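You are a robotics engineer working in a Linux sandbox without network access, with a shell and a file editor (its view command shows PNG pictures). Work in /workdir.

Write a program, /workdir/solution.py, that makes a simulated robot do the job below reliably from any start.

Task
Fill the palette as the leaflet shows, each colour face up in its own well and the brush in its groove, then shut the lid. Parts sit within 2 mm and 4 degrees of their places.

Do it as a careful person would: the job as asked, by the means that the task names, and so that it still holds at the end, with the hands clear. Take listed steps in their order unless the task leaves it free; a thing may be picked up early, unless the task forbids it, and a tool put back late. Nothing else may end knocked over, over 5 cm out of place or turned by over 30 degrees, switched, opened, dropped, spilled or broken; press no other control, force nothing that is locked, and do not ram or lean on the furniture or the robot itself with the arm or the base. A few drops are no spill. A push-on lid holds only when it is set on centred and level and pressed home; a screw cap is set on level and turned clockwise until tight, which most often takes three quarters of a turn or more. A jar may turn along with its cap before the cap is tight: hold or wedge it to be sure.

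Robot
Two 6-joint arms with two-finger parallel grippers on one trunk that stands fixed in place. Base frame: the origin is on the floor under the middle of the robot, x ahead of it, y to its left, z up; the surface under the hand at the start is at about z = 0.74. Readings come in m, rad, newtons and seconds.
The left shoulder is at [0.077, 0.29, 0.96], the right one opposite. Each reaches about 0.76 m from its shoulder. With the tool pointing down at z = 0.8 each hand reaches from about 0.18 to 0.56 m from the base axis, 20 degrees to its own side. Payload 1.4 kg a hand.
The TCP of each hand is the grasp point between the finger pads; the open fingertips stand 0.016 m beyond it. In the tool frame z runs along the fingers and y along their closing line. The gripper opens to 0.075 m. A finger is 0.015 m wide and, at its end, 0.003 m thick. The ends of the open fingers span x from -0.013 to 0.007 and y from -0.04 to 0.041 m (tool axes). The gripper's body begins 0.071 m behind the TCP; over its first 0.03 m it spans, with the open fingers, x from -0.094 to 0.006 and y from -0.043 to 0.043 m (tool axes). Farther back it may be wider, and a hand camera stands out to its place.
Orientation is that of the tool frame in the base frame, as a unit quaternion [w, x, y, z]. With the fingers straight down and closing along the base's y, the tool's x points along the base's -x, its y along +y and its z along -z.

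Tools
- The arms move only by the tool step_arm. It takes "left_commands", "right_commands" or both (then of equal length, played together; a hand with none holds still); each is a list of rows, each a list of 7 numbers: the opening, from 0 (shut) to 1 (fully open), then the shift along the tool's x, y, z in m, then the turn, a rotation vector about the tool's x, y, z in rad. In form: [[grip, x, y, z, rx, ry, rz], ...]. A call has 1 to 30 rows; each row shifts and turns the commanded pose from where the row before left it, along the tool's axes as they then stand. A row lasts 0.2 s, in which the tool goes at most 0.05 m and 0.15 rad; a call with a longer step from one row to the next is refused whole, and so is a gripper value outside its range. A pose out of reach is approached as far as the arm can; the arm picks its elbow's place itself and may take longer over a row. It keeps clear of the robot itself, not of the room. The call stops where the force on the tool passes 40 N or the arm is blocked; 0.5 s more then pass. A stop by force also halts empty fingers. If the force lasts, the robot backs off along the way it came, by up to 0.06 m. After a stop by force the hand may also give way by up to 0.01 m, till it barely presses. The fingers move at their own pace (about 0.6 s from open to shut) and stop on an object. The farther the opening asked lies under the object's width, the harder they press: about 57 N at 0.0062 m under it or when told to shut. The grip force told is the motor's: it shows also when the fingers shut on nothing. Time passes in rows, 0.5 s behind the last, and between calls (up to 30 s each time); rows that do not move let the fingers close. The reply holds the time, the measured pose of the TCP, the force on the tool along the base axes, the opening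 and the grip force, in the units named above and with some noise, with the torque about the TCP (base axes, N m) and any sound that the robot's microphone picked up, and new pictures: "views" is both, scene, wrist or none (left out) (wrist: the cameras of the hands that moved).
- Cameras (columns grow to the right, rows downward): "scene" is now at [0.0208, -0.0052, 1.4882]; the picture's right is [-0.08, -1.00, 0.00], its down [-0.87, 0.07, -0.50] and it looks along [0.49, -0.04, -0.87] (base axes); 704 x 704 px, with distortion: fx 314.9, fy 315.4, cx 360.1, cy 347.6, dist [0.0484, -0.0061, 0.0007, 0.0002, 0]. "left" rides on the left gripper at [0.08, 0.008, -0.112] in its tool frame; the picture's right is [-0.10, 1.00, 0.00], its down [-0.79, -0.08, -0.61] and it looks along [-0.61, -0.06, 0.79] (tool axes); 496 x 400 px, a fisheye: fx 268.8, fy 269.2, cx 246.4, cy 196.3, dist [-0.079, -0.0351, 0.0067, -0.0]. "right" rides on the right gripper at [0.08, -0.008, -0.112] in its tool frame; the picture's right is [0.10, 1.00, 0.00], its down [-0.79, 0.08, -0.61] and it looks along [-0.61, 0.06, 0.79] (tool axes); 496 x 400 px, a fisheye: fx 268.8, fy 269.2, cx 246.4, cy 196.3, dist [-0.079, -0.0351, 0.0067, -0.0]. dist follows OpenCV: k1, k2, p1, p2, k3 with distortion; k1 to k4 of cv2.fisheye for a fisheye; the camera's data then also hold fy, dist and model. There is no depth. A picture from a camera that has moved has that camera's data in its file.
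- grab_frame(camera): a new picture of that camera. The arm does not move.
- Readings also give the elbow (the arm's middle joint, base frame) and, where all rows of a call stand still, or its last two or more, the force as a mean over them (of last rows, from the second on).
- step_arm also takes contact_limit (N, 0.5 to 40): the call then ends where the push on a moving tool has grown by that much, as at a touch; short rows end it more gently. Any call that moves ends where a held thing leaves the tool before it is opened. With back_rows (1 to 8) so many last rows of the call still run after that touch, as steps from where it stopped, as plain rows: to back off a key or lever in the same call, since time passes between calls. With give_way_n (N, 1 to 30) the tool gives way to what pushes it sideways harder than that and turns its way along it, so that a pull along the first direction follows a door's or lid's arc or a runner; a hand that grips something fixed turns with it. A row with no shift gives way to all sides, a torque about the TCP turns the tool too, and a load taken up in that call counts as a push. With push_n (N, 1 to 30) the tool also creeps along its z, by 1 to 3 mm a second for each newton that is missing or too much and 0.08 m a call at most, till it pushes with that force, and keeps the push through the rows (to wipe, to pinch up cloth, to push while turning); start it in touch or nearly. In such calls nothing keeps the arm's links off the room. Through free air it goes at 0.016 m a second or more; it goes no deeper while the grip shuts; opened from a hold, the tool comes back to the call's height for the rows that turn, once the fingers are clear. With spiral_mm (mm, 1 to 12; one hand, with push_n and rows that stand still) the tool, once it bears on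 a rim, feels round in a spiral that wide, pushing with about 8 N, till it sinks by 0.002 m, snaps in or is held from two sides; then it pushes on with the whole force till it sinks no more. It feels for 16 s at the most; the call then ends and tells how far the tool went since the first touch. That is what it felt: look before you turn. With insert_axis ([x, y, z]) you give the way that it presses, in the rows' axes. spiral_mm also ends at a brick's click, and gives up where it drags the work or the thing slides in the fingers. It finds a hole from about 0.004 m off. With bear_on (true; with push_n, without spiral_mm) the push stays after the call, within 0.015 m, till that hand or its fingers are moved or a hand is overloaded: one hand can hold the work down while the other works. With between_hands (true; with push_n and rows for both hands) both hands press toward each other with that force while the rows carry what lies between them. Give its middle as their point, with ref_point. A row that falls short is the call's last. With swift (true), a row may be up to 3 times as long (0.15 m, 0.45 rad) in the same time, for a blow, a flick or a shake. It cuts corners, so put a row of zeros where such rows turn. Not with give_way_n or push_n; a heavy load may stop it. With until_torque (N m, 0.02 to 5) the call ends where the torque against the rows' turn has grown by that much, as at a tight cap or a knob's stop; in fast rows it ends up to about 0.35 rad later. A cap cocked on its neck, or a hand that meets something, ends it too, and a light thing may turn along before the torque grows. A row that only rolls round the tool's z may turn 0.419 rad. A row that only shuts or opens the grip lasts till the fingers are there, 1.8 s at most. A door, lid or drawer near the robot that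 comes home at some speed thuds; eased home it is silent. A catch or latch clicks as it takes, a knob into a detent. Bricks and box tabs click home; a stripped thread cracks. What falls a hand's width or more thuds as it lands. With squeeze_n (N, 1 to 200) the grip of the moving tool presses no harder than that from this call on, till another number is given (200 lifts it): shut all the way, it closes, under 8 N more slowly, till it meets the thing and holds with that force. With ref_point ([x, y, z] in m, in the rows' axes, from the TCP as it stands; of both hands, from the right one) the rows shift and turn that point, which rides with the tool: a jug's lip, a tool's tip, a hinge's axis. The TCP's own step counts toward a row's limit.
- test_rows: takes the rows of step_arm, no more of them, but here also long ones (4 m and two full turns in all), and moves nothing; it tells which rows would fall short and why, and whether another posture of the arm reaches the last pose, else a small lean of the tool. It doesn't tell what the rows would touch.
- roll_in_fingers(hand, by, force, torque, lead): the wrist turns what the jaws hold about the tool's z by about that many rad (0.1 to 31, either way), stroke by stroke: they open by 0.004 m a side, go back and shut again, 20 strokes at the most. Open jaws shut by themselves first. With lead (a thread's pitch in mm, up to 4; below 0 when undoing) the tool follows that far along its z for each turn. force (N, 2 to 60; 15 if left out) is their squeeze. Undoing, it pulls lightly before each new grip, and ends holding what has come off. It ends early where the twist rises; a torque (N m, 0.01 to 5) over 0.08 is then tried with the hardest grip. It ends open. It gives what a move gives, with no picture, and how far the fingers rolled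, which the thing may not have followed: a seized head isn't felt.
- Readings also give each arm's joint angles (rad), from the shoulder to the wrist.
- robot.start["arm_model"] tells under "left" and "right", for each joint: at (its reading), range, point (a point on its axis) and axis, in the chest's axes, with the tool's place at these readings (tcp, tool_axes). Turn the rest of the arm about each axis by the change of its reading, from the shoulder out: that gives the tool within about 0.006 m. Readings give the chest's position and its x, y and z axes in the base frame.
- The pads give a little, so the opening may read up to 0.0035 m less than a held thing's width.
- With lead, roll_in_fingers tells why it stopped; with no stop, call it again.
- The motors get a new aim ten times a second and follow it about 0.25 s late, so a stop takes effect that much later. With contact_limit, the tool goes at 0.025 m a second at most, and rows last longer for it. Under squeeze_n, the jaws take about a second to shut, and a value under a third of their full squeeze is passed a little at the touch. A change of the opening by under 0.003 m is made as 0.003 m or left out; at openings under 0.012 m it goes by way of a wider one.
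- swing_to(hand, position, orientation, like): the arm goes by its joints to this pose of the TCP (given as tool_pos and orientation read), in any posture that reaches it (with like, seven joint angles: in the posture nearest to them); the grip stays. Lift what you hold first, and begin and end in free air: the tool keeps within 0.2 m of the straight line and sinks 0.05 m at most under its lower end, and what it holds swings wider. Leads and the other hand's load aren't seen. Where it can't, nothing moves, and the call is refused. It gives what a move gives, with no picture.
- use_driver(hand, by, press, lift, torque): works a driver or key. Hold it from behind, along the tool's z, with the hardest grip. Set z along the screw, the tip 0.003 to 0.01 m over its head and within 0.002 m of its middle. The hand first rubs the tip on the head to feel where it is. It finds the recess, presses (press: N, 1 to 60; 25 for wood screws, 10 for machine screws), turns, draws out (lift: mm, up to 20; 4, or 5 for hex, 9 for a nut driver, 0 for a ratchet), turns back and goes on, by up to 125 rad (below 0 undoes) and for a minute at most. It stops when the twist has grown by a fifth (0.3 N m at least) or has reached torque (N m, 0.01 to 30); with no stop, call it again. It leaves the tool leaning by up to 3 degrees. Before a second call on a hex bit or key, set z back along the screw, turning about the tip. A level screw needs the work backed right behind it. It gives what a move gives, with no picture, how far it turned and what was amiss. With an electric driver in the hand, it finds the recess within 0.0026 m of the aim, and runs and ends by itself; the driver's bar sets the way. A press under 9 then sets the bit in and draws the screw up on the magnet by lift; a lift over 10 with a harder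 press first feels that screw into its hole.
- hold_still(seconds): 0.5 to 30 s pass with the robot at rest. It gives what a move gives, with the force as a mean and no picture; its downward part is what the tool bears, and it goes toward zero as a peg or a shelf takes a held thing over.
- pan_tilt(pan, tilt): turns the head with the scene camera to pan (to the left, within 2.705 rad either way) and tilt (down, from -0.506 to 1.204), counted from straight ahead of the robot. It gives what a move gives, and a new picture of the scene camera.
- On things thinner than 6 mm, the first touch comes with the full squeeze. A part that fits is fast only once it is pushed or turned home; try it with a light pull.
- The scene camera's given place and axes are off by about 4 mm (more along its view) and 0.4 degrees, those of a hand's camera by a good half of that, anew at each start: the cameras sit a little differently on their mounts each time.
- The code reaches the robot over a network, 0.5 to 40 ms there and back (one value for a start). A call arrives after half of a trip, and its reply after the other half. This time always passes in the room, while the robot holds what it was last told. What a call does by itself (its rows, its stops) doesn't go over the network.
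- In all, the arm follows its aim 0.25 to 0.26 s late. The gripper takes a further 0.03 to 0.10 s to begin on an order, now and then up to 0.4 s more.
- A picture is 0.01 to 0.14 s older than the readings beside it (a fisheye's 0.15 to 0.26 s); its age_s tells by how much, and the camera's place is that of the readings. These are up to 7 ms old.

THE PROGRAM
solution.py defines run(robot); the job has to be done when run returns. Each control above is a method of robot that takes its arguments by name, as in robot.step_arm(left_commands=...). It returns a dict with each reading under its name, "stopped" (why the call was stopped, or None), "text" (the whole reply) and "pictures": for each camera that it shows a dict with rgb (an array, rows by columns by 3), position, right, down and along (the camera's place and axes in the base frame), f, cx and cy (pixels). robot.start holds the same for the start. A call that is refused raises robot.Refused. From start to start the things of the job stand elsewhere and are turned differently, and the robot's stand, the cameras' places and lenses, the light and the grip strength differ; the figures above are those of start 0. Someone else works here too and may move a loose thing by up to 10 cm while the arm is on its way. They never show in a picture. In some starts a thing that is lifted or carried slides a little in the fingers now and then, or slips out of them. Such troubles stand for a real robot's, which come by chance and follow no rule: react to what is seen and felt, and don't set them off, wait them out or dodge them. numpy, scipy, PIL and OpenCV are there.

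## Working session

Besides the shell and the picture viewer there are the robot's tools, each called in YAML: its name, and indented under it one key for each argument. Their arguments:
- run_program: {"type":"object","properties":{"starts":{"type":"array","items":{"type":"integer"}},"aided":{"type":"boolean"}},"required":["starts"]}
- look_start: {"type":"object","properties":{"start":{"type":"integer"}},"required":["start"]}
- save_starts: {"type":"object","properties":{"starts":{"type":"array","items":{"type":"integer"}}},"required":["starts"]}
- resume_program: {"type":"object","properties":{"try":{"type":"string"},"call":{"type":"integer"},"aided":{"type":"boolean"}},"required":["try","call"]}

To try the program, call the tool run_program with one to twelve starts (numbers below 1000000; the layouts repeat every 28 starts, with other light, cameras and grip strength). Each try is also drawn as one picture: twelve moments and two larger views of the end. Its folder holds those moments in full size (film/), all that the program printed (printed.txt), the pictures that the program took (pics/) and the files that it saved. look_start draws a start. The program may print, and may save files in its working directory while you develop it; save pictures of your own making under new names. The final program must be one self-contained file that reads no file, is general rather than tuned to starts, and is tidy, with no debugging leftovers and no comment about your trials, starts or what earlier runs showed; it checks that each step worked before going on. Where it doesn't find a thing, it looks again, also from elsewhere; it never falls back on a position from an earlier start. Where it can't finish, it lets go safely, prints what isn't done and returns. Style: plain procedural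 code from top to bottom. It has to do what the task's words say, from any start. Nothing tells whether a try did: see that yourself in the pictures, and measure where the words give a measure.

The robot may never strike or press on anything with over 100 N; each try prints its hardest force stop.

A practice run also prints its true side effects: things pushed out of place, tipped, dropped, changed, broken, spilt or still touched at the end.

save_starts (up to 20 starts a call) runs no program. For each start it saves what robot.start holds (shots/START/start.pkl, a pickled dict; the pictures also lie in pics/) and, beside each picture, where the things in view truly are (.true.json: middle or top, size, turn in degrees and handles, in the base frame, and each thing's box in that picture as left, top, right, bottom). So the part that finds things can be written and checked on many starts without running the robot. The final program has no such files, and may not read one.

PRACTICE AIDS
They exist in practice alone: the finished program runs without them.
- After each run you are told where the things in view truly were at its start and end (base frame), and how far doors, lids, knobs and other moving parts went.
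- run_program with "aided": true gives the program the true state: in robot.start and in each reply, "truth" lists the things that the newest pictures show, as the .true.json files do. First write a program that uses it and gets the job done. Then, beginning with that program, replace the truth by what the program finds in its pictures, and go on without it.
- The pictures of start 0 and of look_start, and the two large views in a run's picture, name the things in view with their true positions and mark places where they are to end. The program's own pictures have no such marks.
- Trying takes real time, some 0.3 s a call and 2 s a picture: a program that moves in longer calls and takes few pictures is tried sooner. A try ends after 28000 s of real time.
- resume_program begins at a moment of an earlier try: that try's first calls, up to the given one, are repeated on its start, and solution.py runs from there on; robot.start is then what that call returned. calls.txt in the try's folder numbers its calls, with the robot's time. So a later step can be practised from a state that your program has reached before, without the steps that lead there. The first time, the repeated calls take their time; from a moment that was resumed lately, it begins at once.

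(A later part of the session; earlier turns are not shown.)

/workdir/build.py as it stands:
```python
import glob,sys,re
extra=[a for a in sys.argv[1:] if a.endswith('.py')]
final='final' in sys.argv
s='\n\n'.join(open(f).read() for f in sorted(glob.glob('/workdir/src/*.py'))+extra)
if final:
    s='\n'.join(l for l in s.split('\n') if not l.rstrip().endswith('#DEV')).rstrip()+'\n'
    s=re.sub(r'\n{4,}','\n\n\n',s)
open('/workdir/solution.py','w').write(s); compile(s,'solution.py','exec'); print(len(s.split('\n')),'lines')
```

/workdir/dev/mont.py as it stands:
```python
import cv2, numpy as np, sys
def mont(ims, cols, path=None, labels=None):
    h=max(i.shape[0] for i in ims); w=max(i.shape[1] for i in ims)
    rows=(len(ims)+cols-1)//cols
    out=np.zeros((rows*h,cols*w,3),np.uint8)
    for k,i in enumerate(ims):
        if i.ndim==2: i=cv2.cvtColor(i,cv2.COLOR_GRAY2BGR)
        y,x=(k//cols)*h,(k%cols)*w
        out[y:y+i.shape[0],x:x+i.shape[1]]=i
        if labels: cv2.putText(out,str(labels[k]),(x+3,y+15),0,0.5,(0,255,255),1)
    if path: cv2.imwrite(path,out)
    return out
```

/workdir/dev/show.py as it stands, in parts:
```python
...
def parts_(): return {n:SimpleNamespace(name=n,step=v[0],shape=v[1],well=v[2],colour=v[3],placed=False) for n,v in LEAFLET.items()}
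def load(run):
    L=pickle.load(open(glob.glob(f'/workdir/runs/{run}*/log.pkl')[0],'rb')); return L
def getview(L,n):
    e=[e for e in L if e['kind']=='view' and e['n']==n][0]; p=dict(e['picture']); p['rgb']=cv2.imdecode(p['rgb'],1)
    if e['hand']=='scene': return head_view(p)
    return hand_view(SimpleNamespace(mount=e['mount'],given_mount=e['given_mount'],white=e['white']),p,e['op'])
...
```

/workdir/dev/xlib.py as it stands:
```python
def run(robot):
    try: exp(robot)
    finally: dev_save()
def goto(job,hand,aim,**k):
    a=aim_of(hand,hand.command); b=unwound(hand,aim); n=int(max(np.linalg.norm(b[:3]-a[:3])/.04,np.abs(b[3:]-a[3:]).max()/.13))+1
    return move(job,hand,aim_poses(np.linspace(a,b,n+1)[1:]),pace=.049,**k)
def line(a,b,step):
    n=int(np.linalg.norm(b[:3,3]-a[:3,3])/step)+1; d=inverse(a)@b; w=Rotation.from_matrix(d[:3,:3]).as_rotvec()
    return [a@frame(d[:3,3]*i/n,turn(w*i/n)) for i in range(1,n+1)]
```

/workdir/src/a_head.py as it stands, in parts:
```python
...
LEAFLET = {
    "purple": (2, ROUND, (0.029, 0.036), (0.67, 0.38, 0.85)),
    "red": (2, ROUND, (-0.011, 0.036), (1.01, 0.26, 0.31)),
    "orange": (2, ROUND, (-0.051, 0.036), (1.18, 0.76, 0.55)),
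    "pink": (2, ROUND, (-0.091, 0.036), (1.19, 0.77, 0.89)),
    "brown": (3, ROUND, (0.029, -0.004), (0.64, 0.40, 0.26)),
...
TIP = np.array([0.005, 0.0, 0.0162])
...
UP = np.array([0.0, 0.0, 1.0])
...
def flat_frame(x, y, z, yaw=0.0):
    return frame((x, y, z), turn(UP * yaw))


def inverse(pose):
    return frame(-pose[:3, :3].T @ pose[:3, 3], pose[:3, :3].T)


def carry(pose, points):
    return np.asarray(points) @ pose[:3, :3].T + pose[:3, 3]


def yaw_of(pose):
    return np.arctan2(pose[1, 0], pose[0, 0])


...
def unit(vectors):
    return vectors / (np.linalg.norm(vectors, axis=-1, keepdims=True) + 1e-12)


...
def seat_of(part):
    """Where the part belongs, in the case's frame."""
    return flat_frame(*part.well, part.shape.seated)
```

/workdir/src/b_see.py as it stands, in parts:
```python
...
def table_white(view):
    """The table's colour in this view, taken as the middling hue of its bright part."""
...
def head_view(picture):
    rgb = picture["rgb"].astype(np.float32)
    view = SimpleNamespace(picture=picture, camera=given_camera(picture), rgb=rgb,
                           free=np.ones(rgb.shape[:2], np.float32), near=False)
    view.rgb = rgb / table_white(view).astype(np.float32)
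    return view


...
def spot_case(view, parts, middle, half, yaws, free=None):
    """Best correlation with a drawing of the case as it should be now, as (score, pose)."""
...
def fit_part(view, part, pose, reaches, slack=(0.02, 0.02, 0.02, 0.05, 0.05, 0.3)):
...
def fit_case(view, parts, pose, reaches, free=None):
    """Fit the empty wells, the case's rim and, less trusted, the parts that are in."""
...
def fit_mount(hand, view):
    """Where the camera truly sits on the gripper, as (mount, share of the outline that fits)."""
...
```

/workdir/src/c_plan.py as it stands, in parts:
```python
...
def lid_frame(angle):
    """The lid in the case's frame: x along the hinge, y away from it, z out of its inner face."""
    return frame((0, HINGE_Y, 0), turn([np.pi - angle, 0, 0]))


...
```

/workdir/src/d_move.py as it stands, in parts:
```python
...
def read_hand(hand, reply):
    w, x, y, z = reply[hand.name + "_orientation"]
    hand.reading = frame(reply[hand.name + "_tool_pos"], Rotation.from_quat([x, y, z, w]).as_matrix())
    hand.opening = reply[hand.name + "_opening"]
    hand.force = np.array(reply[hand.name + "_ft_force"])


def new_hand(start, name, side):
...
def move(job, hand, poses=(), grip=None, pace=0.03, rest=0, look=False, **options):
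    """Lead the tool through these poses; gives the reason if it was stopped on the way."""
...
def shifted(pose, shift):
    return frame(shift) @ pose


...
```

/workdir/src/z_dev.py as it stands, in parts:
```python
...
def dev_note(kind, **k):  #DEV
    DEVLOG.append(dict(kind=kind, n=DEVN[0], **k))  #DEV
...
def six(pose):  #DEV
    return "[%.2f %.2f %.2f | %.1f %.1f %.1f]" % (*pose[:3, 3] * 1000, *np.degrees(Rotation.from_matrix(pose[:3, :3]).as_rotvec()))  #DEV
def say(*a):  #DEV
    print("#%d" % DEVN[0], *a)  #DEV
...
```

View /workdir/start0/pics/000_scene.png

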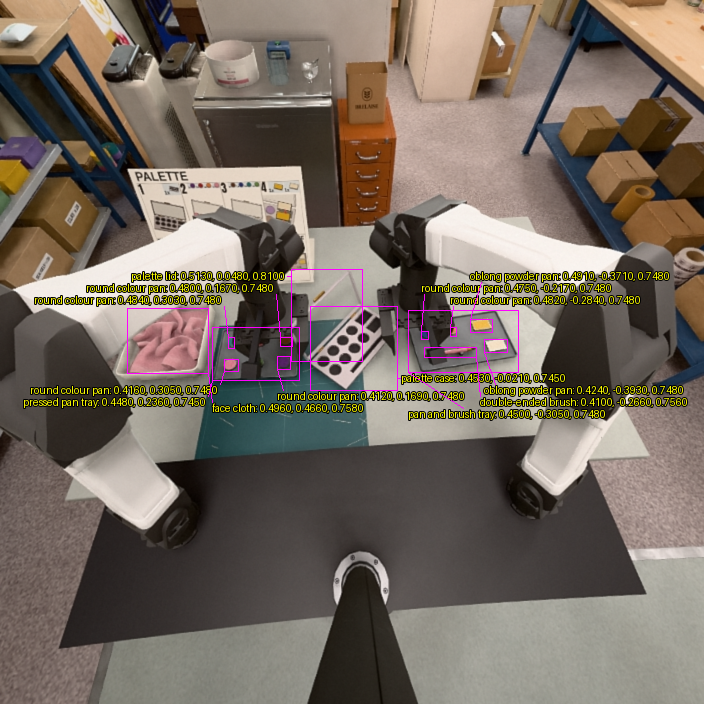

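View /workdir/runs/012_start1/film.png

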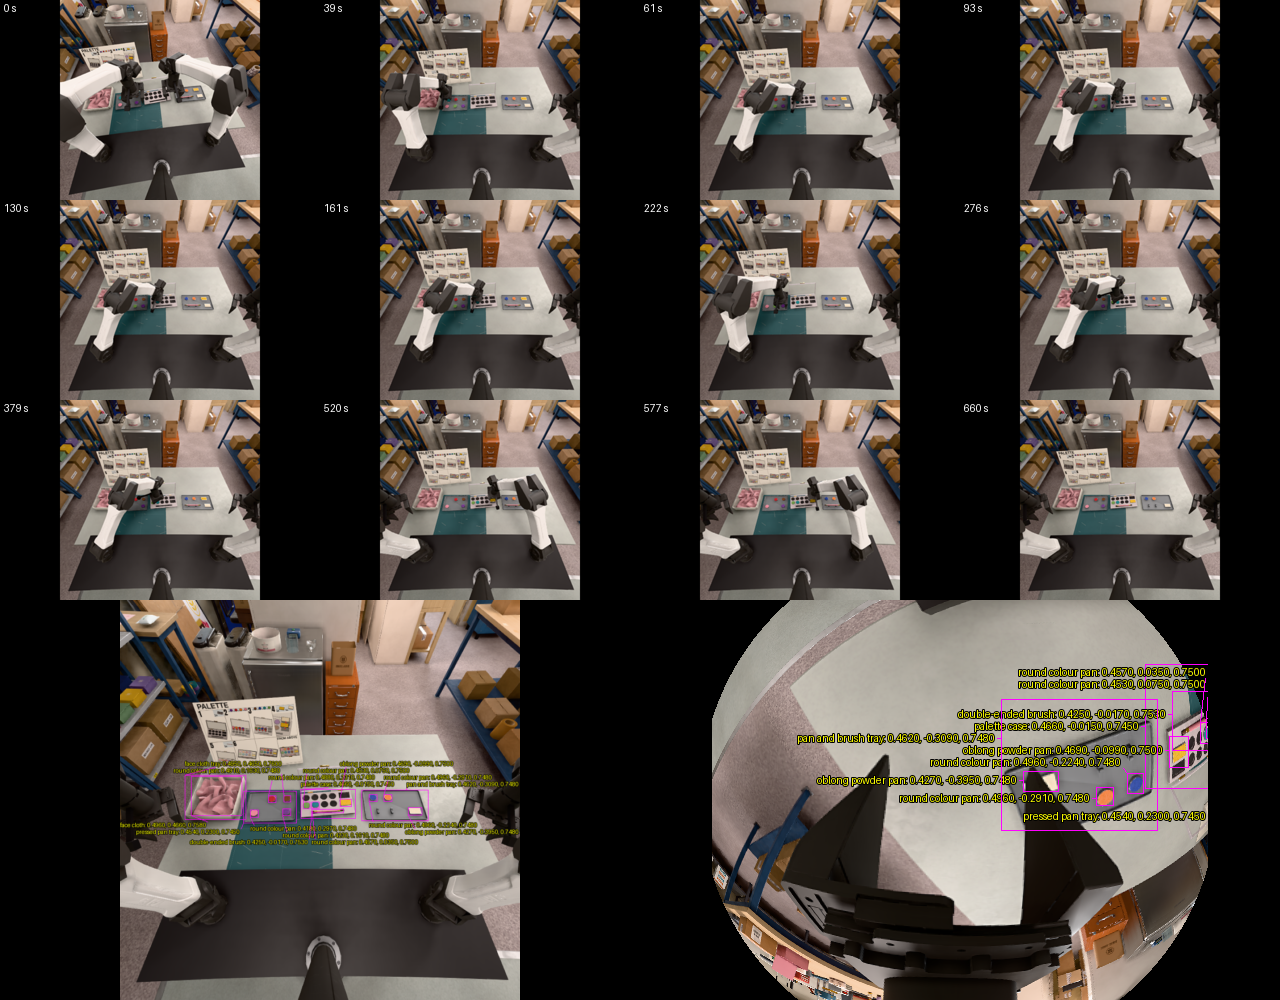

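```bash
cd /workdir && python dev/show.py 012 "[10,46,107,116,148,160]" 1 && tail -5 runs/012_start1/calls.txt && python dev/t3.py | tail -30
```

```text
706 651.7 s step_arm
707 653.4 s step_arm
708 655.0 s step_arm
709 658.1 s step_arm
710 660.0 s step_arm
287 0
                              purple     red  orange    pink   brown    blue    teal   green  yellow   cream   brush
 0  0.453 -0.021    -41         30/10    5/10    5/10    0/ 5    0/ 0    0/ 0    0/ 0    0/ 0   30/ 0   --/25   10/ 0
 1  0.466 -0.015    -85         25/10   10/25   10/10    0/25    0/ 0    0/ 0    0/ 0    0/ 5   25/ 0   35/ 0    0/ 0
 2  0.478  0.010     -3         10/30    5/10    5/10    0/ 0    0/ 5    0/ 0    0/ 0    0/ 0   30/30   --/45   14/ 5
 3  0.489  0.101     22          5/35    5/35    5/10    0/ 5    0/35    0/25    0/ 0    0/ 0   15/45   10/--    5/22
 4  0.549 -0.081    -82         45/25   40/25   35/30   30/30   40/ 0   30/ 0   25/10   20/20   --/ 0   --/25   26/ 0
 5  0.416 -0.126   -142         30/ 5   30/ 5   30/ 5   30/ 5   10/ 0    5/ 0   10/ 0   10/ 0   20/ 0   30/ 0    0/ 0
 6  0.451  0.071    -78         10/25   10/25   10/30    0/35    0/ 0    0/ 5    0/20    0/25   10/ 0   25/ 0    0/ 5
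 7  0.482 -0.014    -85         25/25   10/25   10/25    0/30    0/ 0    0/ 0    0/ 0    0/10   30/ 0   40/ 0    5/ 0
 8  0.466  0.033    -17          5/25    5/10    5/25    0/ 0    0/ 0    0/ 0    0/ 0    0/ 0   25/25   --/35    5/ 0
 9  0.523 -0.091   -143         40/ 5   40/ 5   40/30   45/35   30/ 0   30/ 0   35/20   35/30   30/ 0   35/ 0   10/10
10  0.478  0.019      1         10/30    5/25    5/10    0/ 0    0/ 5    0/ 0    0/ 0    0/ 0   25/30   --/55   11/10
11  0.541  0.064    -41         30/40    5/40    5/35    0/35   20/30    0/30    0/30    0/25   35/35   --/45   14/10
12  0.511 -0.012    -23         35/30   10/10    5/25    0/ 0   25/ 5    5/ 0    0/ 0    0/ 0   35/30   --/40   20/ 5
13  0.587 -0.060    176         40/35   45/35   55/40   --/50   30/20   40/30   50/35   --/45   25/10   40/ 5   31/26
14  0.449 -0.025   -115         25/10   10/10   10/25    0/30    0/ 0    0/ 0    0/ 0    0/10    0/ 0   25/ 0    0/ 0
15  0.446 -0.165   -170         35/ 5   40/ 5   45/ 5   50/ 5   25/ 0   30/ 0   35/ 0   40/ 0   25/ 0   30/ 0   18/ 0
16  0.428  0.060      9          5/25    5/10    5/10    0/ 0    0/ 0    0/ 0    0/ 0    0/ 0   10/30    5/50    0/ 5
17  0.500 -0.115    173         35/ 5   40/ 5   45/10   55/ 5   25/ 0   35/ 0   40/ 0   50/20   15/ 0   25/ 0   22/ 5
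18  0.471 -0.069   -138         25/ 5   30/ 5   30/ 5   30/30    5/ 0    5/ 0   10/ 0   20/20   20/ 0   25/ 0    0/ 0
19  0.501  0.029   -131         10/ 5   25/30   25/35   25/40    0/ 0    0/20    0/30    0/40    0/ 0   25/ 5    0/15
20  0.418 -0.029    -99         10/10   10/10   10/10    0/25    0/ 0    0/ 0    0/ 0    0/ 0   15/ 0   25/ 0    0/ 0
21  0.515  0.046    -24         10/35    5/30    5/25    0/25   10/25    0/20    0/ 5    0/ 0   30/40   --/45   15/11
22  0.503 -0.009    -14         35/30   10/10    5/10    0/ 0   25/ 5    0/ 0    0/ 0    0/ 0   35/30   --/45   18/ 5
23  0.461 -0.022    -60         10/10    5/10    5/10    0/10    5/ 0    0/ 0    0/ 0    0/ 0   30/ 0   --/ 0   10/ 0
24  0.454  0.056    -13          5/30    5/10    5/25    0/ 0    0/ 5    0/ 0    0/ 0    0/ 0   20/30   --/40    0/ 5
25  0.536 -0.030    -60         35/25   30/25   25/25    5/30   30/ 5   25/ 5    0/ 5    0/10   45/20   --/30   20/ 0
26  0.543 -0.121   -104         50/25   45/10   40/25   40/30   40/ 0   35/ 0   35/ 5   30/25   --/ 0   --/ 0   25/ 0
27  0.412  0.043    -15          5/10    5/10    5/10    0/ 0    0/ 0    0/ 0    0/ 0    0/ 0   10/15   10/25    0/ 0
```

View /workdir/view/a.png

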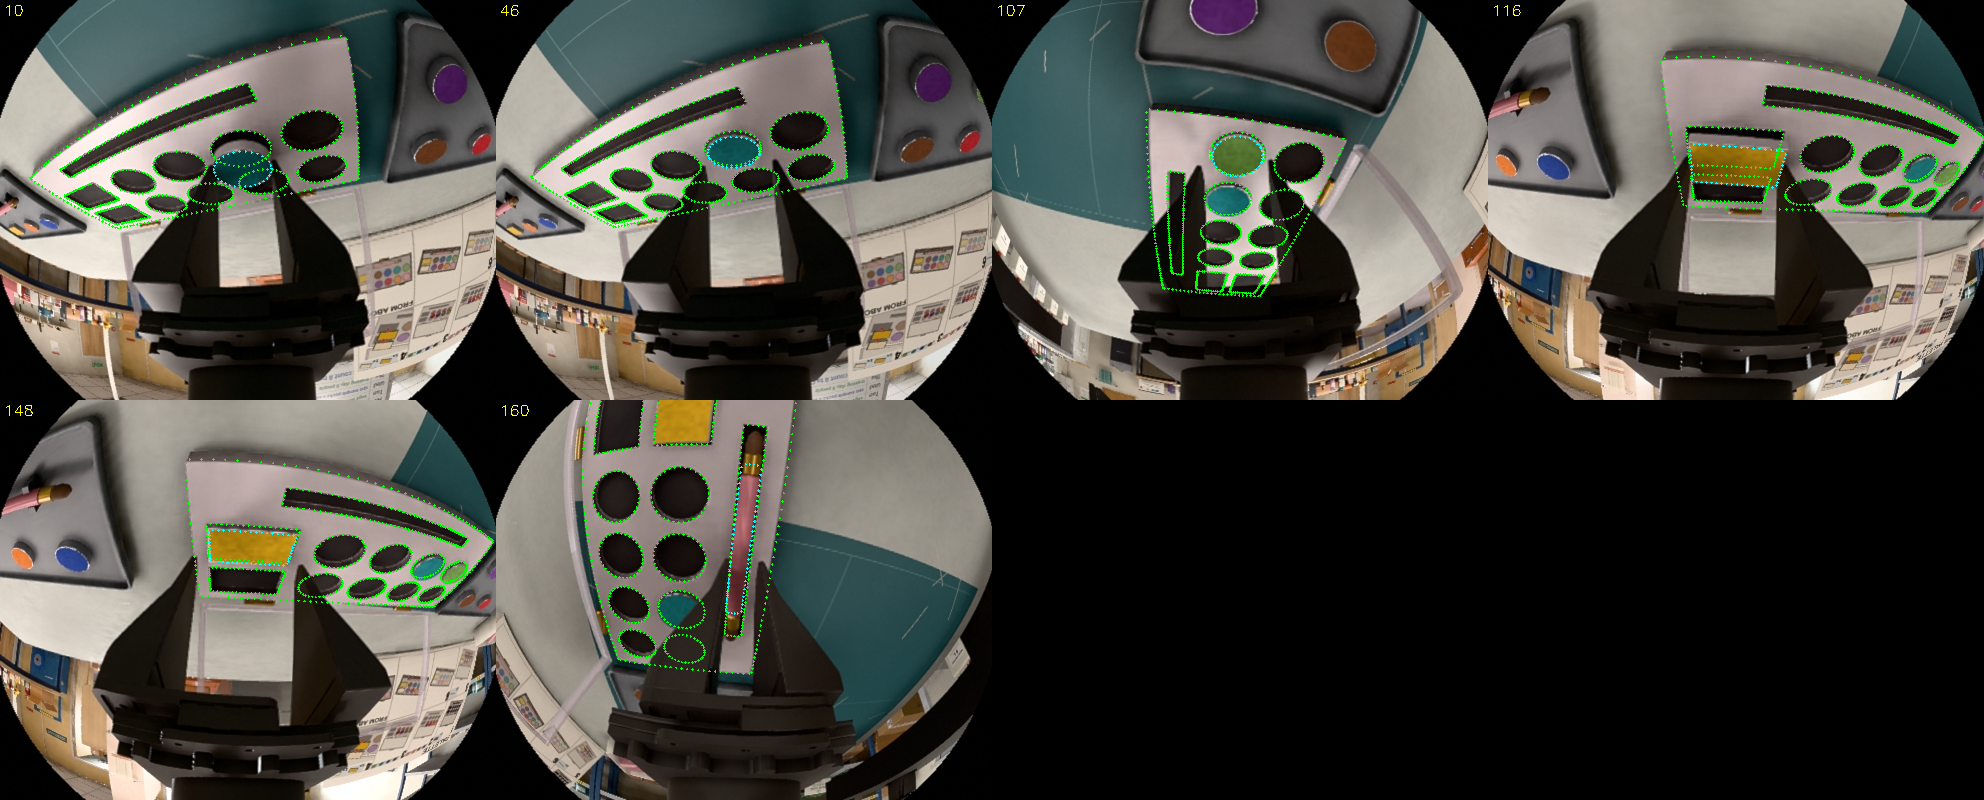

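```bash
cd /workdir && python dev/show.py 012 "[3,6,46,49,52,107,110,113,148]" 5 "(60,45)" plain
```

```text
(no output)
```

View /workdir/view/a.png

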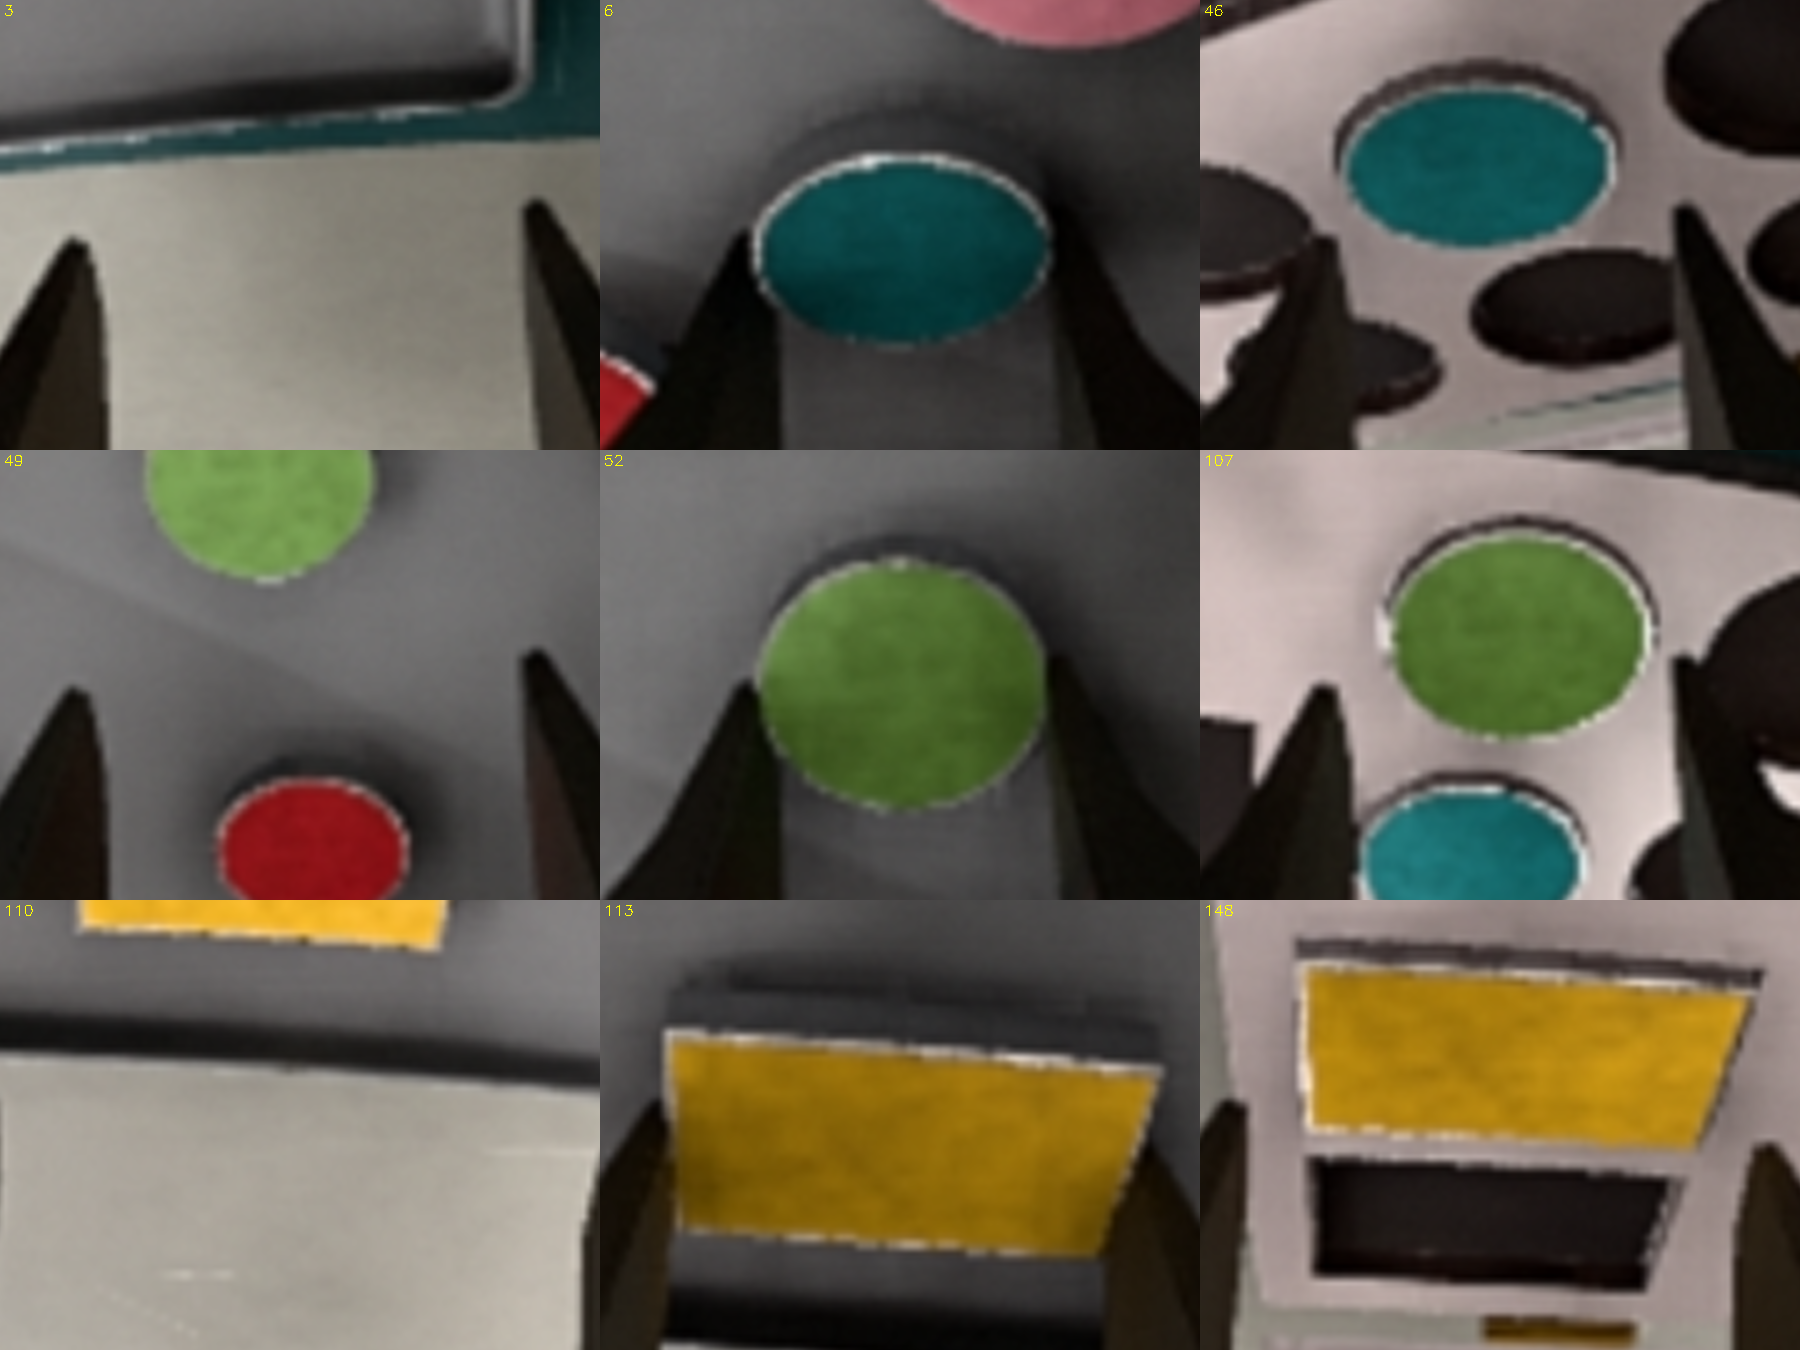

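```bash
cd /workdir && cat > dev/b1.py <<'E'
import sys; sys.path.insert(0,'dev')
from show import *
L=load('012'); P=parts_()
seated={'teal':46,'green':107,'yellow':148}
cases={e['n']:e['pose'] for e in L if e['kind']=='case'}
for g in (1,1.5,2.2,3,0.6):
  out={}
  for n,C in cases.items():
    v=getview(L,n); v.rgb=np.maximum(v.rgb,0)**g
    for name,n0 in seated.items():
        if n<n0: continue
        p=P[name]; q,sh=fit_part(v,p,C@seat_of(p),(3,2,1.5))
        if sh>.9:
            d=(inverse(C@seat_of(p))@q)[:3,3]; ray=unit((C@seat_of(p))[:3,3]-v.camera[:3,3]); dist=np.linalg.norm((C@seat_of(p))[:3,3]-v.camera[:3,3])
            out.setdefault((name,n//54),[]).append([(C[:3,:3]@d)@ray*1000,d[2]*1000,dist*1000])
  print(g,{k:(np.mean(o,0).round(1).tolist(),np.std(o,0)[0].round(1),len(o)) for k,o in out.items()})
E
python dev/b1.py
```

```text
1 {('teal', 0): ([3.4, -1.5, 155.6], np.float64(0.0), 1), ('teal', 1): ([5.9, -3.7, 178.4], np.float64(1.6), 26), ('green', 1): ([2.7, -1.9, 161.0], np.float64(0.0), 1), ('teal', 2): ([3.8, -1.0, 197.7], np.float64(1.9), 41), ('green', 2): ([1.0, 0.4, 228.4], np.float64(1.5), 39), ('yellow', 2): ([1.6, -1.2, 142.7], np.float64(0.3), 7)}
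1.5 {('teal', 0): ([-3.3, 2.6, 155.6], np.float64(0.0), 1), ('teal', 1): ([-4.2, 3.2, 178.1], np.float64(1.2), 24), ('green', 1): ([-0.6, 0.7, 161.0], np.float64(0.0), 1), ('teal', 2): ([1.9, -0.0, 198.7], np.float64(1.2), 38), ('green', 2): ([1.7, 0.2, 228.4], np.float64(2.9), 39), ('yellow', 2): ([1.2, -0.9, 142.7], np.float64(0.4), 7)}
2.2 {('teal', 0): ([-4.8, 3.5, 155.6], np.float64(0.0), 1), ('teal', 1): ([-7.4, 5.4, 178.1], np.float64(1.3), 24), ('green', 1): ([-2.9, 2.6, 161.0], np.float64(0.0), 1), ('teal', 2): ([-5.7, 3.8, 201.9], np.float64(3.0), 9), ('green', 2): ([1.3, 0.6, 228.4], np.float64(3.3), 39), ('yellow', 2): ([1.2, -0.9, 142.7], np.float64(0.6), 7)}
3 {('teal', 0): ([-5.6, 4.0, 155.6], np.float64(0.0), 1), ('teal', 1): ([-9.0, 6.5, 178.1], np.float64(1.3), 24), ('green', 1): ([-4.4, 3.8, 161.0], np.float64(0.0), 1), ('teal', 2): ([-11.3, 7.9, 203.7], np.float64(3.9), 2), ('green', 2): ([-0.3, 1.4, 229.2], np.float64(3.1), 25), ('yellow', 2): ([1.6, -1.4, 142.7], np.float64(1.0), 7)}
0.6 {('teal', 0): ([7.7, -4.0, 155.6], np.float64(0.0), 1), ('teal', 1): ([8.3, -5.3, 178.9], np.float64(1.9), 28), ('green', 1): ([5.2, -3.9, 161.0], np.float64(0.0), 1), ('teal', 2): ([4.5, -1.4, 197.7], np.float64(2.3), 41), ('green', 2): ([0.4, 0.5, 228.4], np.float64(1.3), 39), ('yellow', 2): ([2.3, -1.9, 142.7], np.float64(0.6), 7)}
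```

```bash
cd /workdir && cat > dev/x7.py <<'E'
def exp(robot):
    job=SimpleNamespace(robot=robot); L=new_hand(robot.start,'left',1); R=new_hand(robot.start,'right',-1)
    P={n:SimpleNamespace(name=n,step=v[0],shape=v[1],well=v[2],colour=v[3],placed=False) for n,v in LEAFLET.items()}; parts=list(P.values())
    goto(job,R,[.25,-.45,.93,-.5,0,0]); goto(job,L,[.25,.45,.93,.5,0,0])
    v=head_view(robot.pan_tilt(pan=0.,tilt=1.0)['pictures']['scene'])
    sc,pose=spot_case(v,parts,(.45,0,.751),(.25,.4),np.radians(np.arange(0,360,5))); case,sh=fit_case(v,parts,pose,(3,2,1.5)); case=flat_frame(*case[:2,3],.751,yaw_of(case))
    h=R
    def tr(tag):
        t=robot.grab_frame(camera='scene')['truth']; t=t['things'] if isinstance(t,dict) else t
        d={x['name']:x for x in t}; c=d.get('palette case',{})
        say(tag,'lid',d.get('palette lid',{}).get('now'),'case',c.get('centre'),c.get('yaw'),c.get('tilt'),'F',h.force,'tip',(carry(inverse(C)@h.reading,TIP)*1000).round(1))
    goto(job,h,[.36,.03*h.side,.90,-.6*h.side,.1,0],look=True,grip=.075); h.white*=table_white(h.view).astype(np.float32)
    goto(job,h,[.33,-.08,.82,-.6*h.side,.1,0],look=True); h.mount,sh=fit_mount(h,h.view)
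    goto(job,h,[case[0,3]-.06,case[1,3],.82,.2,.15,0],look=True)
    sc,guess=spot_case(h.view,parts,case[:3,3],(.04,.04),yaw_of(case)+np.radians(np.arange(-6,7,3)))
    C,sh=fit_case(h.view,parts,guess,(10,6,3,2,1.5)); dev_note('case',pose=C); say(six(inverse(case)@C),sh)
    def at(deg,r=.105,off=.008): return carry(C@lid_frame(np.radians(deg)),[0,r,-off])
    goto(job,h,[case[0,3]-.04,case[1,3],.90,.2,.15,0],grip=0,look=True)
    p=at(108,off=.035); goto(job,h,[p[0],p[1],.905,.2,.15,0],look=True); tr('above')
    goto(job,h,[*p,.2,.15,0],look=True); tr('behind')
    for d in (108,100,92,84,76,66,56,46,36,26,16,8,2):
        goto(job,h,[*at(d),.2,.15,0],look=d in(92,56,16,2)); tr('arc %d'%d)
    p=carry(C,[0,-.05,.02]); goto(job,h,[*p,.2,0,0],look=True); tr('over')
    for n in (4,8,14,22,30):
        r=robot.step_arm(right_commands=[[0,0,0,0,0,0,0]]*10,push_n=n); read_hand(h,r); print(r['text'][:900]); tr('push %d'%n)
        if 'click' in r['text']: break
    h.command=h.reading; move(job,h,[shifted(h.command,UP*.06)],look=True); tr('up')
    goto(job,h,[case[0,3]-.06,case[1,3],.82,.2,.15,0],look=True,grip=.075)
    goto(job,R,[.25,-.45,.93,-.5,0,0]); tr('end')
E
python build.py dev/xlib.py dev/x7.py
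```

```text
709 lines
```

run_program:
  starts: [1,7]
  aided: true

```text
start 1: the program ran to its end; ended at 52 s after 54 calls; force stops 0; side effects: none; picture: runs/013_start1/film.png
truly, at the start (base frame, m): palette case middle [0.466, -0.015, 0.745], turned -85.0 degrees; round colour pan middle [0.418, 0.297, 0.748], turned -88.0 degrees; round colour pan middle [0.497, -0.292, 0.748], turned -90.0 degrees; round colour pan middle [0.488, 0.231, 0.748], turned -88.0 degrees; round colour pan middle [0.423, 0.161, 0.748], turned -88.0 degrees; round colour pan middle [0.42, 0.229, 0.748], turned -88.0 degrees; round colour pan middle [0.486, 0.299, 0.748], turned -88.0 degrees; round colour pan middle [0.497, -0.225, 0.748], turned -90.0 degrees; round colour pan middle [0.491, 0.163, 0.748], turned -88.0 degrees; oblong powder pan middle [0.428, -0.395, 0.748], turned -90.0 degrees; oblong powder pan middle [0.497, -0.38, 0.748], turned -90.0 degrees; double-ended brush middle [0.427, -0.267, 0.756], turned -90.0 degrees; pressed pan tray middle [0.454, 0.23, 0.745], turned -88.0 degrees; palette lid middle [0.557, -0.007, 0.81], turned to 108.4 degrees (shut 0.0, open 108.0); pan and brush tray middle [0.463, -0.31, 0.748], turned -90.0 degrees; face cloth middle [0.496, 0.466, 0.758], its own corners [[0.594, 0.554, 0.756], [0.405, 0.555, 0.747], [0.396, 0.403, 0.747], [0.594, 0.376, 0.751]], 39% lying open
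truly, at the end (base frame, m): palette case middle [0.466, -0.015, 0.745], turned -85.0 degrees; round colour pan middle [0.418, 0.297, 0.748], turned -88.0 degrees; round colour pan middle [0.497, -0.292, 0.748], turned -90.0 degrees; round colour pan middle [0.488, 0.231, 0.748], turned -88.0 degrees; round colour pan middle [0.423, 0.161, 0.748], turned -88.0 degrees; round colour pan middle [0.42, 0.229, 0.748], turned -88.0 degrees; round colour pan middle [0.486, 0.299, 0.748], turned -88.0 degrees; round colour pan middle [0.497, -0.225, 0.748], turned -90.0 degrees; round colour pan middle [0.491, 0.163, 0.748], turned -88.0 degrees; oblong powder pan middle [0.428, -0.395, 0.748], turned -90.0 degrees; oblong powder pan middle [0.497, -0.38, 0.748], turned -90.0 degrees; double-ended brush middle [0.427, -0.267, 0.756], turned -90.0 degrees; pan and brush tray middle [0.463, -0.31, 0.748], turned -90.0 degrees; face cloth middle [0.496, 0.466, 0.758], its own corners [[0.594, 0.554, 0.756], [0.405, 0.555, 0.747], [0.396, 0.403, 0.747], [0.594, 0.376, 0.751]], 39% lying open; face cloth tray middle [0.495, 0.465, 0.76], turned -90.0 degrees; pressed pan tray middle [0.454, 0.23, 0.745], turned -88.0 degrees
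truly, parts that move: palette lid turns from 0 (shut) to 108 (open) degrees: 108.4 at the start, 108.4 to 108.7 on the way, 108.7 at the end
149, 1.0819]
right joints allow a turn about the tool's z of: [1.571, -2.618]
chest position: [-0.0001, -0.0, 0.9598]
chest axes: [[1.0, 0.0, 0.0002], [0.0, 1.0, 0.0], [-0.0002, 0.0, 1.0]]
head pan, til
#11 push 14 lid 108.4 case [0.466, -0.015, 0.745] -85.0 0 F [-1.5 -0.3 13.4] tip [  3.5 -58.5  -3.1]
time_s: 43.2
left_tool_pos: [0.2528, 0.4519, 0.9453]
left_orientation: [0.0, -0.249, 0.969, 0.001]
left_ft_force: [0.1, -0.6, -0.5]
left_mean force: [-0.52, -0.62, -0.13]
left_ft_torque: [0.02, 0.02, 0.01]
left_opening: 0.0751
left_gripper_force: 0.1
left_joint angles: [-0.642, 0.073, 0.0, 1.888, 1.18, 1.573, -0.14]
left_elbow: [0.0919, 0.324, 1.2229]
right_tool_pos: [0.4118, -0.0159, 0.7647]
right_orientation: [-0.007, -0.104, 0.995, -0.001]
right_ft_force: [-3.2, -2.9, 20.3]
right_mean force: [-3.31, -2.95, 19.02]
right_ft_torque: [-0.12, -0.12, -0.01]
right_opening: 0.0
right_gripper_force: 38.8
right_joint angles: [0.637, 1.094, 0.0, 1.025, 1.035, 1.566, 0.428]
right_elbow: [0.265, -0.149, 1.0811]
right joints allow a turn about the tool's z of: [1.571, -2.618]
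chest position: [-0.0002, -0.0, 0.9598]
chest axes: [[1.0, 0.0, 0.0003], [0.0, 1.0, 0.0], [-0.0003, 0.0, 1.0]]
head pan, til
#11 push 22 lid 108.5 case [0.466, -0.015, 0.745] -85.0 0 F [-3.2 -2.9 20.3] tip [  3.1 -59.   -4.3]
time_s: 45.8
left_tool_pos: [0.2528, 0.4519, 0.9453]
left_orientation: [0.0, -0.249, 0.969, 0.001]
left_ft_force: [-0.5, -0.5, -0.2]
left_mean force: [-0.61, -0.77, -0.07]
left_ft_torque: [0.04, 0.04, -0.04]
left_opening: 0.0751
left_gripper_force: 0.1
left_joint angles: [-0.642, 0.073, 0.0, 1.888, 1.18, 1.573, -0.14]
left_elbow: [0.0919, 0.324, 1.2229]
right_tool_pos: [0.4118, -0.0156, 0.7632]
right_orientation: [-0.013, -0.106, 0.994, 0.0]
right_ft_force: [-3.9, -4.7, 28.4]
right_mean force: [-5.25, -4.68, 26.44]
right_ft_torque: [-0.09, -0.14, -0.01]
right_opening: 0.0
right_gripper_force: 38.9
right_joint angles: [0.635, 1.112, 0.0, 1.0, 1.052, 1.557, 0.424]
right_elbow: [0.2671, -0.1479, 1.0767]
right joints allow a turn about the tool's z of: [1.571, -2.618]
chest position: [-0.0003, -0.0, 0.9598]
chest axes: [[1.0, 0.0, 0.0004], [0.0, 1.0, 0.0], [-0.0004, 0.0, 1.0]]
head pan, tilt
#11 push 30 lid 108.5 case [0.466, -0.015, 0.745] -85.0 0 F [-3.9 -4.7 28.4] tip [  2.8 -59.2  -5.7]
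#12 up lid 108.5 case [0.466, -0.015, 0.745] -85.0 0 F [4.8 2.6 8.9] tip [  2.2 -59.1  -1.7]
#13 end lid None case [0.466, -0.015, 0.745] -85.0 0 F [-1.2  1.9 -0.7] tip [ 414.4 -267.   108.5]

start 7: the program ran to its end; ended at 51 s after 54 calls; force stops 0; side effects: none; picture: runs/013_start7/film.png
truly, at the start (base frame, m): palette case middle [0.482, -0.014, 0.745], turned -85.0 degrees; round colour pan middle [0.418, 0.309, 0.748], turned -86.0 degrees; round colour pan middle [0.492, -0.306, 0.748], turned -85.0 degrees; round colour pan middle [0.491, 0.246, 0.748], turned -86.0 degrees; round colour pan middle [0.428, 0.173, 0.748], turned -86.0 degrees; round colour pan middle [0.423, 0.241, 0.748], turned -86.0 degrees; round colour pan middle [0.486, 0.314, 0.748], turned -86.0 degrees; round colour pan middle [0.45, -0.228, 0.748], turned 96.0 degrees; round colour pan middle [0.496, 0.178, 0.748], turned -86.0 degrees; oblong powder pan middle [0.433, -0.415, 0.748], turned -85.0 degrees; oblong powder pan middle [0.5, -0.393, 0.748], turned -85.0 degrees; double-ended brush middle [0.42, -0.287, 0.756], turned -85.0 degrees; pressed pan tray middle [0.457, 0.244, 0.745], turned -86.0 degrees; palette lid middle [0.572, -0.006, 0.81], turned to 108.4 degrees (shut 0.0, open 108.0); pan and brush tray middle [0.46, -0.327, 0.748], turned -85.0 degrees; face cloth middle [0.496, 0.466, 0.758], its own corners [[0.594, 0.554, 0.756], [0.405, 0.555, 0.747], [0.396, 0.403, 0.747], [0.594, 0.376, 0.751]], 39% lying open
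truly, at the end (base frame, m): palette case middle [0.481, -0.014, 0.745], turned -85.0 degrees; round colour pan middle [0.418, 0.309, 0.748], turned -86.0 degrees; round colour pan middle [0.492, -0.306, 0.748], turned -85.0 degrees; round colour pan middle [0.491, 0.246, 0.748], turned -86.0 degrees; round colour pan middle [0.428, 0.173, 0.748], turned -86.0 degrees; round colour pan middle [0.423, 0.241, 0.748], turned -86.0 degrees; round colour pan middle [0.486, 0.314, 0.748], turned -86.0 degrees; round colour pan middle [0.45, -0.228, 0.748], turned 96.0 degrees; round colour pan middle [0.496, 0.178, 0.748], turned -86.0 degrees; oblong powder pan middle [0.433, -0.415, 0.748], turned -85.0 degrees; oblong powder pan middle [0.5, -0.393, 0.748], turned -85.0 degrees; double-ended brush middle [0.42, -0.287, 0.756], turned -85.0 degrees; pan and brush tray middle [0.46, -0.327, 0.748], turned -85.0 degrees; face cloth middle [0.496, 0.466, 0.758], its own corners [[0.594, 0.554, 0.756], [0.405, 0.555, 0.747], [0.396, 0.403, 0.747], [0.594, 0.376, 0.751]], 39% lying open; face cloth tray middle [0.495, 0.465, 0.76], turned -90.0 degrees; pressed pan tray middle [0.457, 0.244, 0.745], turned -86.0 degrees
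truly, parts that move: palette lid turns from 0 (shut) to 108 (open) degrees: 108.4 at the start, 108.4 to 108.6 on the way, 108.6 at the end
0539]
right joints allow a turn about the tool's z of: [1.571, -2.443]
chest position: [-0.0002, 0.0001, 0.96]
chest axes: [[1.0, 0.0, 0.0002], [0.0, 1.0, 0.0], [-0.0002, 0.0, 1.0]]
head pan, tilt: [0.0
#11 push 14 lid 108.4 case [0.482, -0.014, 0.745] -85.0 0 F [ 0.2 -0.8 12.7] tip [  3.1 -48.7  -2.5]
time_s: 42.6
left_tool_pos: [0.2554, 0.454, 0.95]
left_orientation: [-0.001, -0.248, 0.969, 0.003]
left_ft_force: [-0.4, 0.1, 0.4]
left_mean force: [-0.62, -0.58, -0.21]
left_ft_torque: [0.05, 0.01, 0.04]
left_opening: 0.0749
left_gripper_force: 0.0
left_joint angles: [-0.639, 0.084, 0.0, 1.859, 1.199, 1.576, -0.138]
left_elbow: [0.0939, 0.3251, 1.223]
right_tool_pos: [0.4385, -0.0149, 0.7647]
right_orientation: [-0.004, -0.103, 0.995, 0.003]
right_ft_force: [-2.2, -2.1, 19.9]
right_mean force: [-3.14, -2.9, 17.98]
right_ft_torque: [-0.1, 0.1, -0.02]
right_opening: 0.0
right_gripper_force: 42.2
right_joint angles: [0.606, 1.215, 0.0, 0.787, 1.145, 1.56, 0.4]
right_elbow: [0.2801, -0.148, 1.0522]
right joints allow a turn about the tool's z of: [1.571, -2.443]
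chest position: [-0.0003, 0.0001, 0.96]
chest axes: [[1.0, 0.0, 0.0003], [0.0, 1.0, 0.0], [-0.0003, 0.0, 1.0]]
head pan, tilt: [0.
#11 push 22 lid 108.5 case [0.482, -0.014, 0.745] -85.0 0 F [-2.2 -2.1 19.9] tip [  2.5 -49.4  -3.9]
time_s: 45.2
left_tool_pos: [0.2554, 0.454, 0.95]
left_orientation: [-0.001, -0.248, 0.969, 0.003]
left_ft_force: [-1.4, 0.2, -0.2]
left_mean force: [-0.73, -0.67, -0.37]
left_ft_torque: [0.03, 0.02, 0.0]
left_opening: 0.0749
left_gripper_force: 0.1
left_joint angles: [-0.639, 0.084, 0.0, 1.859, 1.199, 1.576, -0.138]
left_elbow: [0.0939, 0.3251, 1.223]
right_tool_pos: [0.4386, -0.014, 0.763]
right_orientation: [-0.012, -0.103, 0.995, 0.007]
right_ft_force: [-2.8, -3.6, 27.6]
right_mean force: [-4.06, -4.04, 25.63]
right_ft_torque: [-0.13, 0.1, -0.02]
right_opening: 0.0
right_gripper_force: 42.6
right_joint angles: [0.602, 1.237, 0.0, 0.749, 1.169, 1.546, 0.396]
right_elbow: [0.282, -0.1471, 1.0461]
right joints allow a turn about the tool's z of: [1.571, -2.443]
chest position: [-0.0004, 0.0001, 0.96]
chest axes: [[1.0, 0.0, 0.0004], [0.0, 1.0, 0.0], [-0.0004, 0.0, 1.0]]
head pan, tilt: 
#11 push 30 lid 108.5 case [0.482, -0.014, 0.745] -85.0 0 F [-2.8 -3.6 27.6] tip [  1.5 -49.5  -5.5]
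#12 up lid 108.5 case [0.482, -0.014, 0.745] -85.0 0 F [7.2 5.3 7.9] tip [  2.6 -49.   -1.7]
#13 end lid None case [0.481, -0.014, 0.745] -85.0 0 F [-1.   1.8 -1.4] tip [ 410.6 -289.9   99.5]
```

```bash
cd /workdir && grep '^#' runs/013_start1/printed.txt; python dev/show.py 013_start1 "[3,4,5,6,7,8]" 1
```

```text
#3 [-1.96 -5.40 2.81 | 0.9 1.2 0.7] 0.8677536231884058
#5 above lid 108.4 case [0.466, -0.015, 0.745] -85.0 0 F [-1.4 -0.5 -0.8] tip [-12.   -3.8 152. ]
#6 behind lid 108.4 case [0.466, -0.015, 0.745] -85.0 0 F [-2.9 -3.1  0.6] tip [-11.9   0.2 145.7]
#6 arc 108 lid 108.4 case [0.466, -0.015, 0.745] -85.0 0 F [-0.5  0.2  0. ] tip [-11.1   3.4 144.6]
#6 arc 100 lid 108.4 case [0.466, -0.015, 0.745] -85.0 0 F [0.9 0.2 0.1] tip [ -9.4   3.9 142.9]
#7 arc 92 lid 108.4 case [0.466, -0.015, 0.745] -85.0 0 F [-1.6 -0.1  0.7] tip [ -8.    4.9 140.9]
#7 arc 84 lid 108.4 case [0.466, -0.015, 0.745] -85.0 0 F [ 0.2 -0.2 -0.1] tip [ -6.3   5.5 140. ]
#7 arc 76 lid 108.4 case [0.466, -0.015, 0.745] -85.0 0 F [-0.4  1.4  0.2] tip [ -4.4   5.4 135.8]
#7 arc 66 lid 108.4 case [0.466, -0.015, 0.745] -85.0 0 F [-2.8 -1.3  0.8] tip [ -0.6   5.3 123.1]
#8 arc 56 lid 108.4 case [0.466, -0.015, 0.745] -85.0 0 F [-2.2 -2.  -0.5] tip [ 4.   1.8 92.2]
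#8 arc 46 lid 108.4 case [0.466, -0.015, 0.745] -85.0 0 F [10.   5.6  0.6] tip [  5.9 -12.7  80.3]
#8 arc 36 lid 108.4 case [0.466, -0.015, 0.745] -85.0 0 F [10.4  7.3  0.5] tip [  4.1 -24.9  68.6]
#8 arc 26 lid 108.4 case [0.466, -0.015, 0.745] -85.0 0 F [ 2.9  2.7 -0.2] tip [  5.7 -36.4  53.7]
#9 arc 16 lid 108.4 case [0.466, -0.015, 0.745] -85.0 0 F [ 2.   1.1 -0.5] tip [  5.7 -44.5  36.2]
#9 arc 8 lid 108.4 case [0.466, -0.015, 0.745] -85.0 0 F [2.3 2.1 0.7] tip [  5.  -49.   24.1]
#10 arc 2 lid 108.4 case [0.466, -0.015, 0.745] -85.0 0 F [ 1.   0.7 -0.1] tip [  5.1 -51.   15.3]
#11 over lid 108.4 case [0.466, -0.015, 0.745] -85.0 0 F [-0.3 -0.9  0. ] tip [  2.7 -58.2  24.4]
#11 push 4 lid 108.4 case [0.466, -0.015, 0.745] -85.0 0 F [0.6 0.4 2.6] tip [  3.9 -58.1  -0.7]
#11 push 8 lid 108.4 case [0.466, -0.015, 0.745] -85.0 0 F [-1.  -0.1  7.9] tip [  4.  -58.4  -2. ]
#11 push 14 lid 108.4 case [0.466, -0.015, 0.745] -85.0 0 F [-1.5 -0.3 13.4] tip [  3.5 -58.5  -3.1]
#11 push 22 lid 108.5 case [0.466, -0.015, 0.745] -85.0 0 F [-3.2 -2.9 20.3] tip [  3.1 -59.   -4.3]
#11 push 30 lid 108.5 case [0.466, -0.015, 0.745] -85.0 0 F [-3.9 -4.7 28.4] tip [  2.8 -59.2  -5.7]
#12 up lid 108.5 case [0.466, -0.015, 0.745] -85.0 0 F [4.8 2.6 8.9] tip [  2.2 -59.1  -1.7]
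#13 end lid None case [0.466, -0.015, 0.745] -85.0 0 F [-1.2  1.9 -0.7] tip [ 414.4 -267.   108.5]
```

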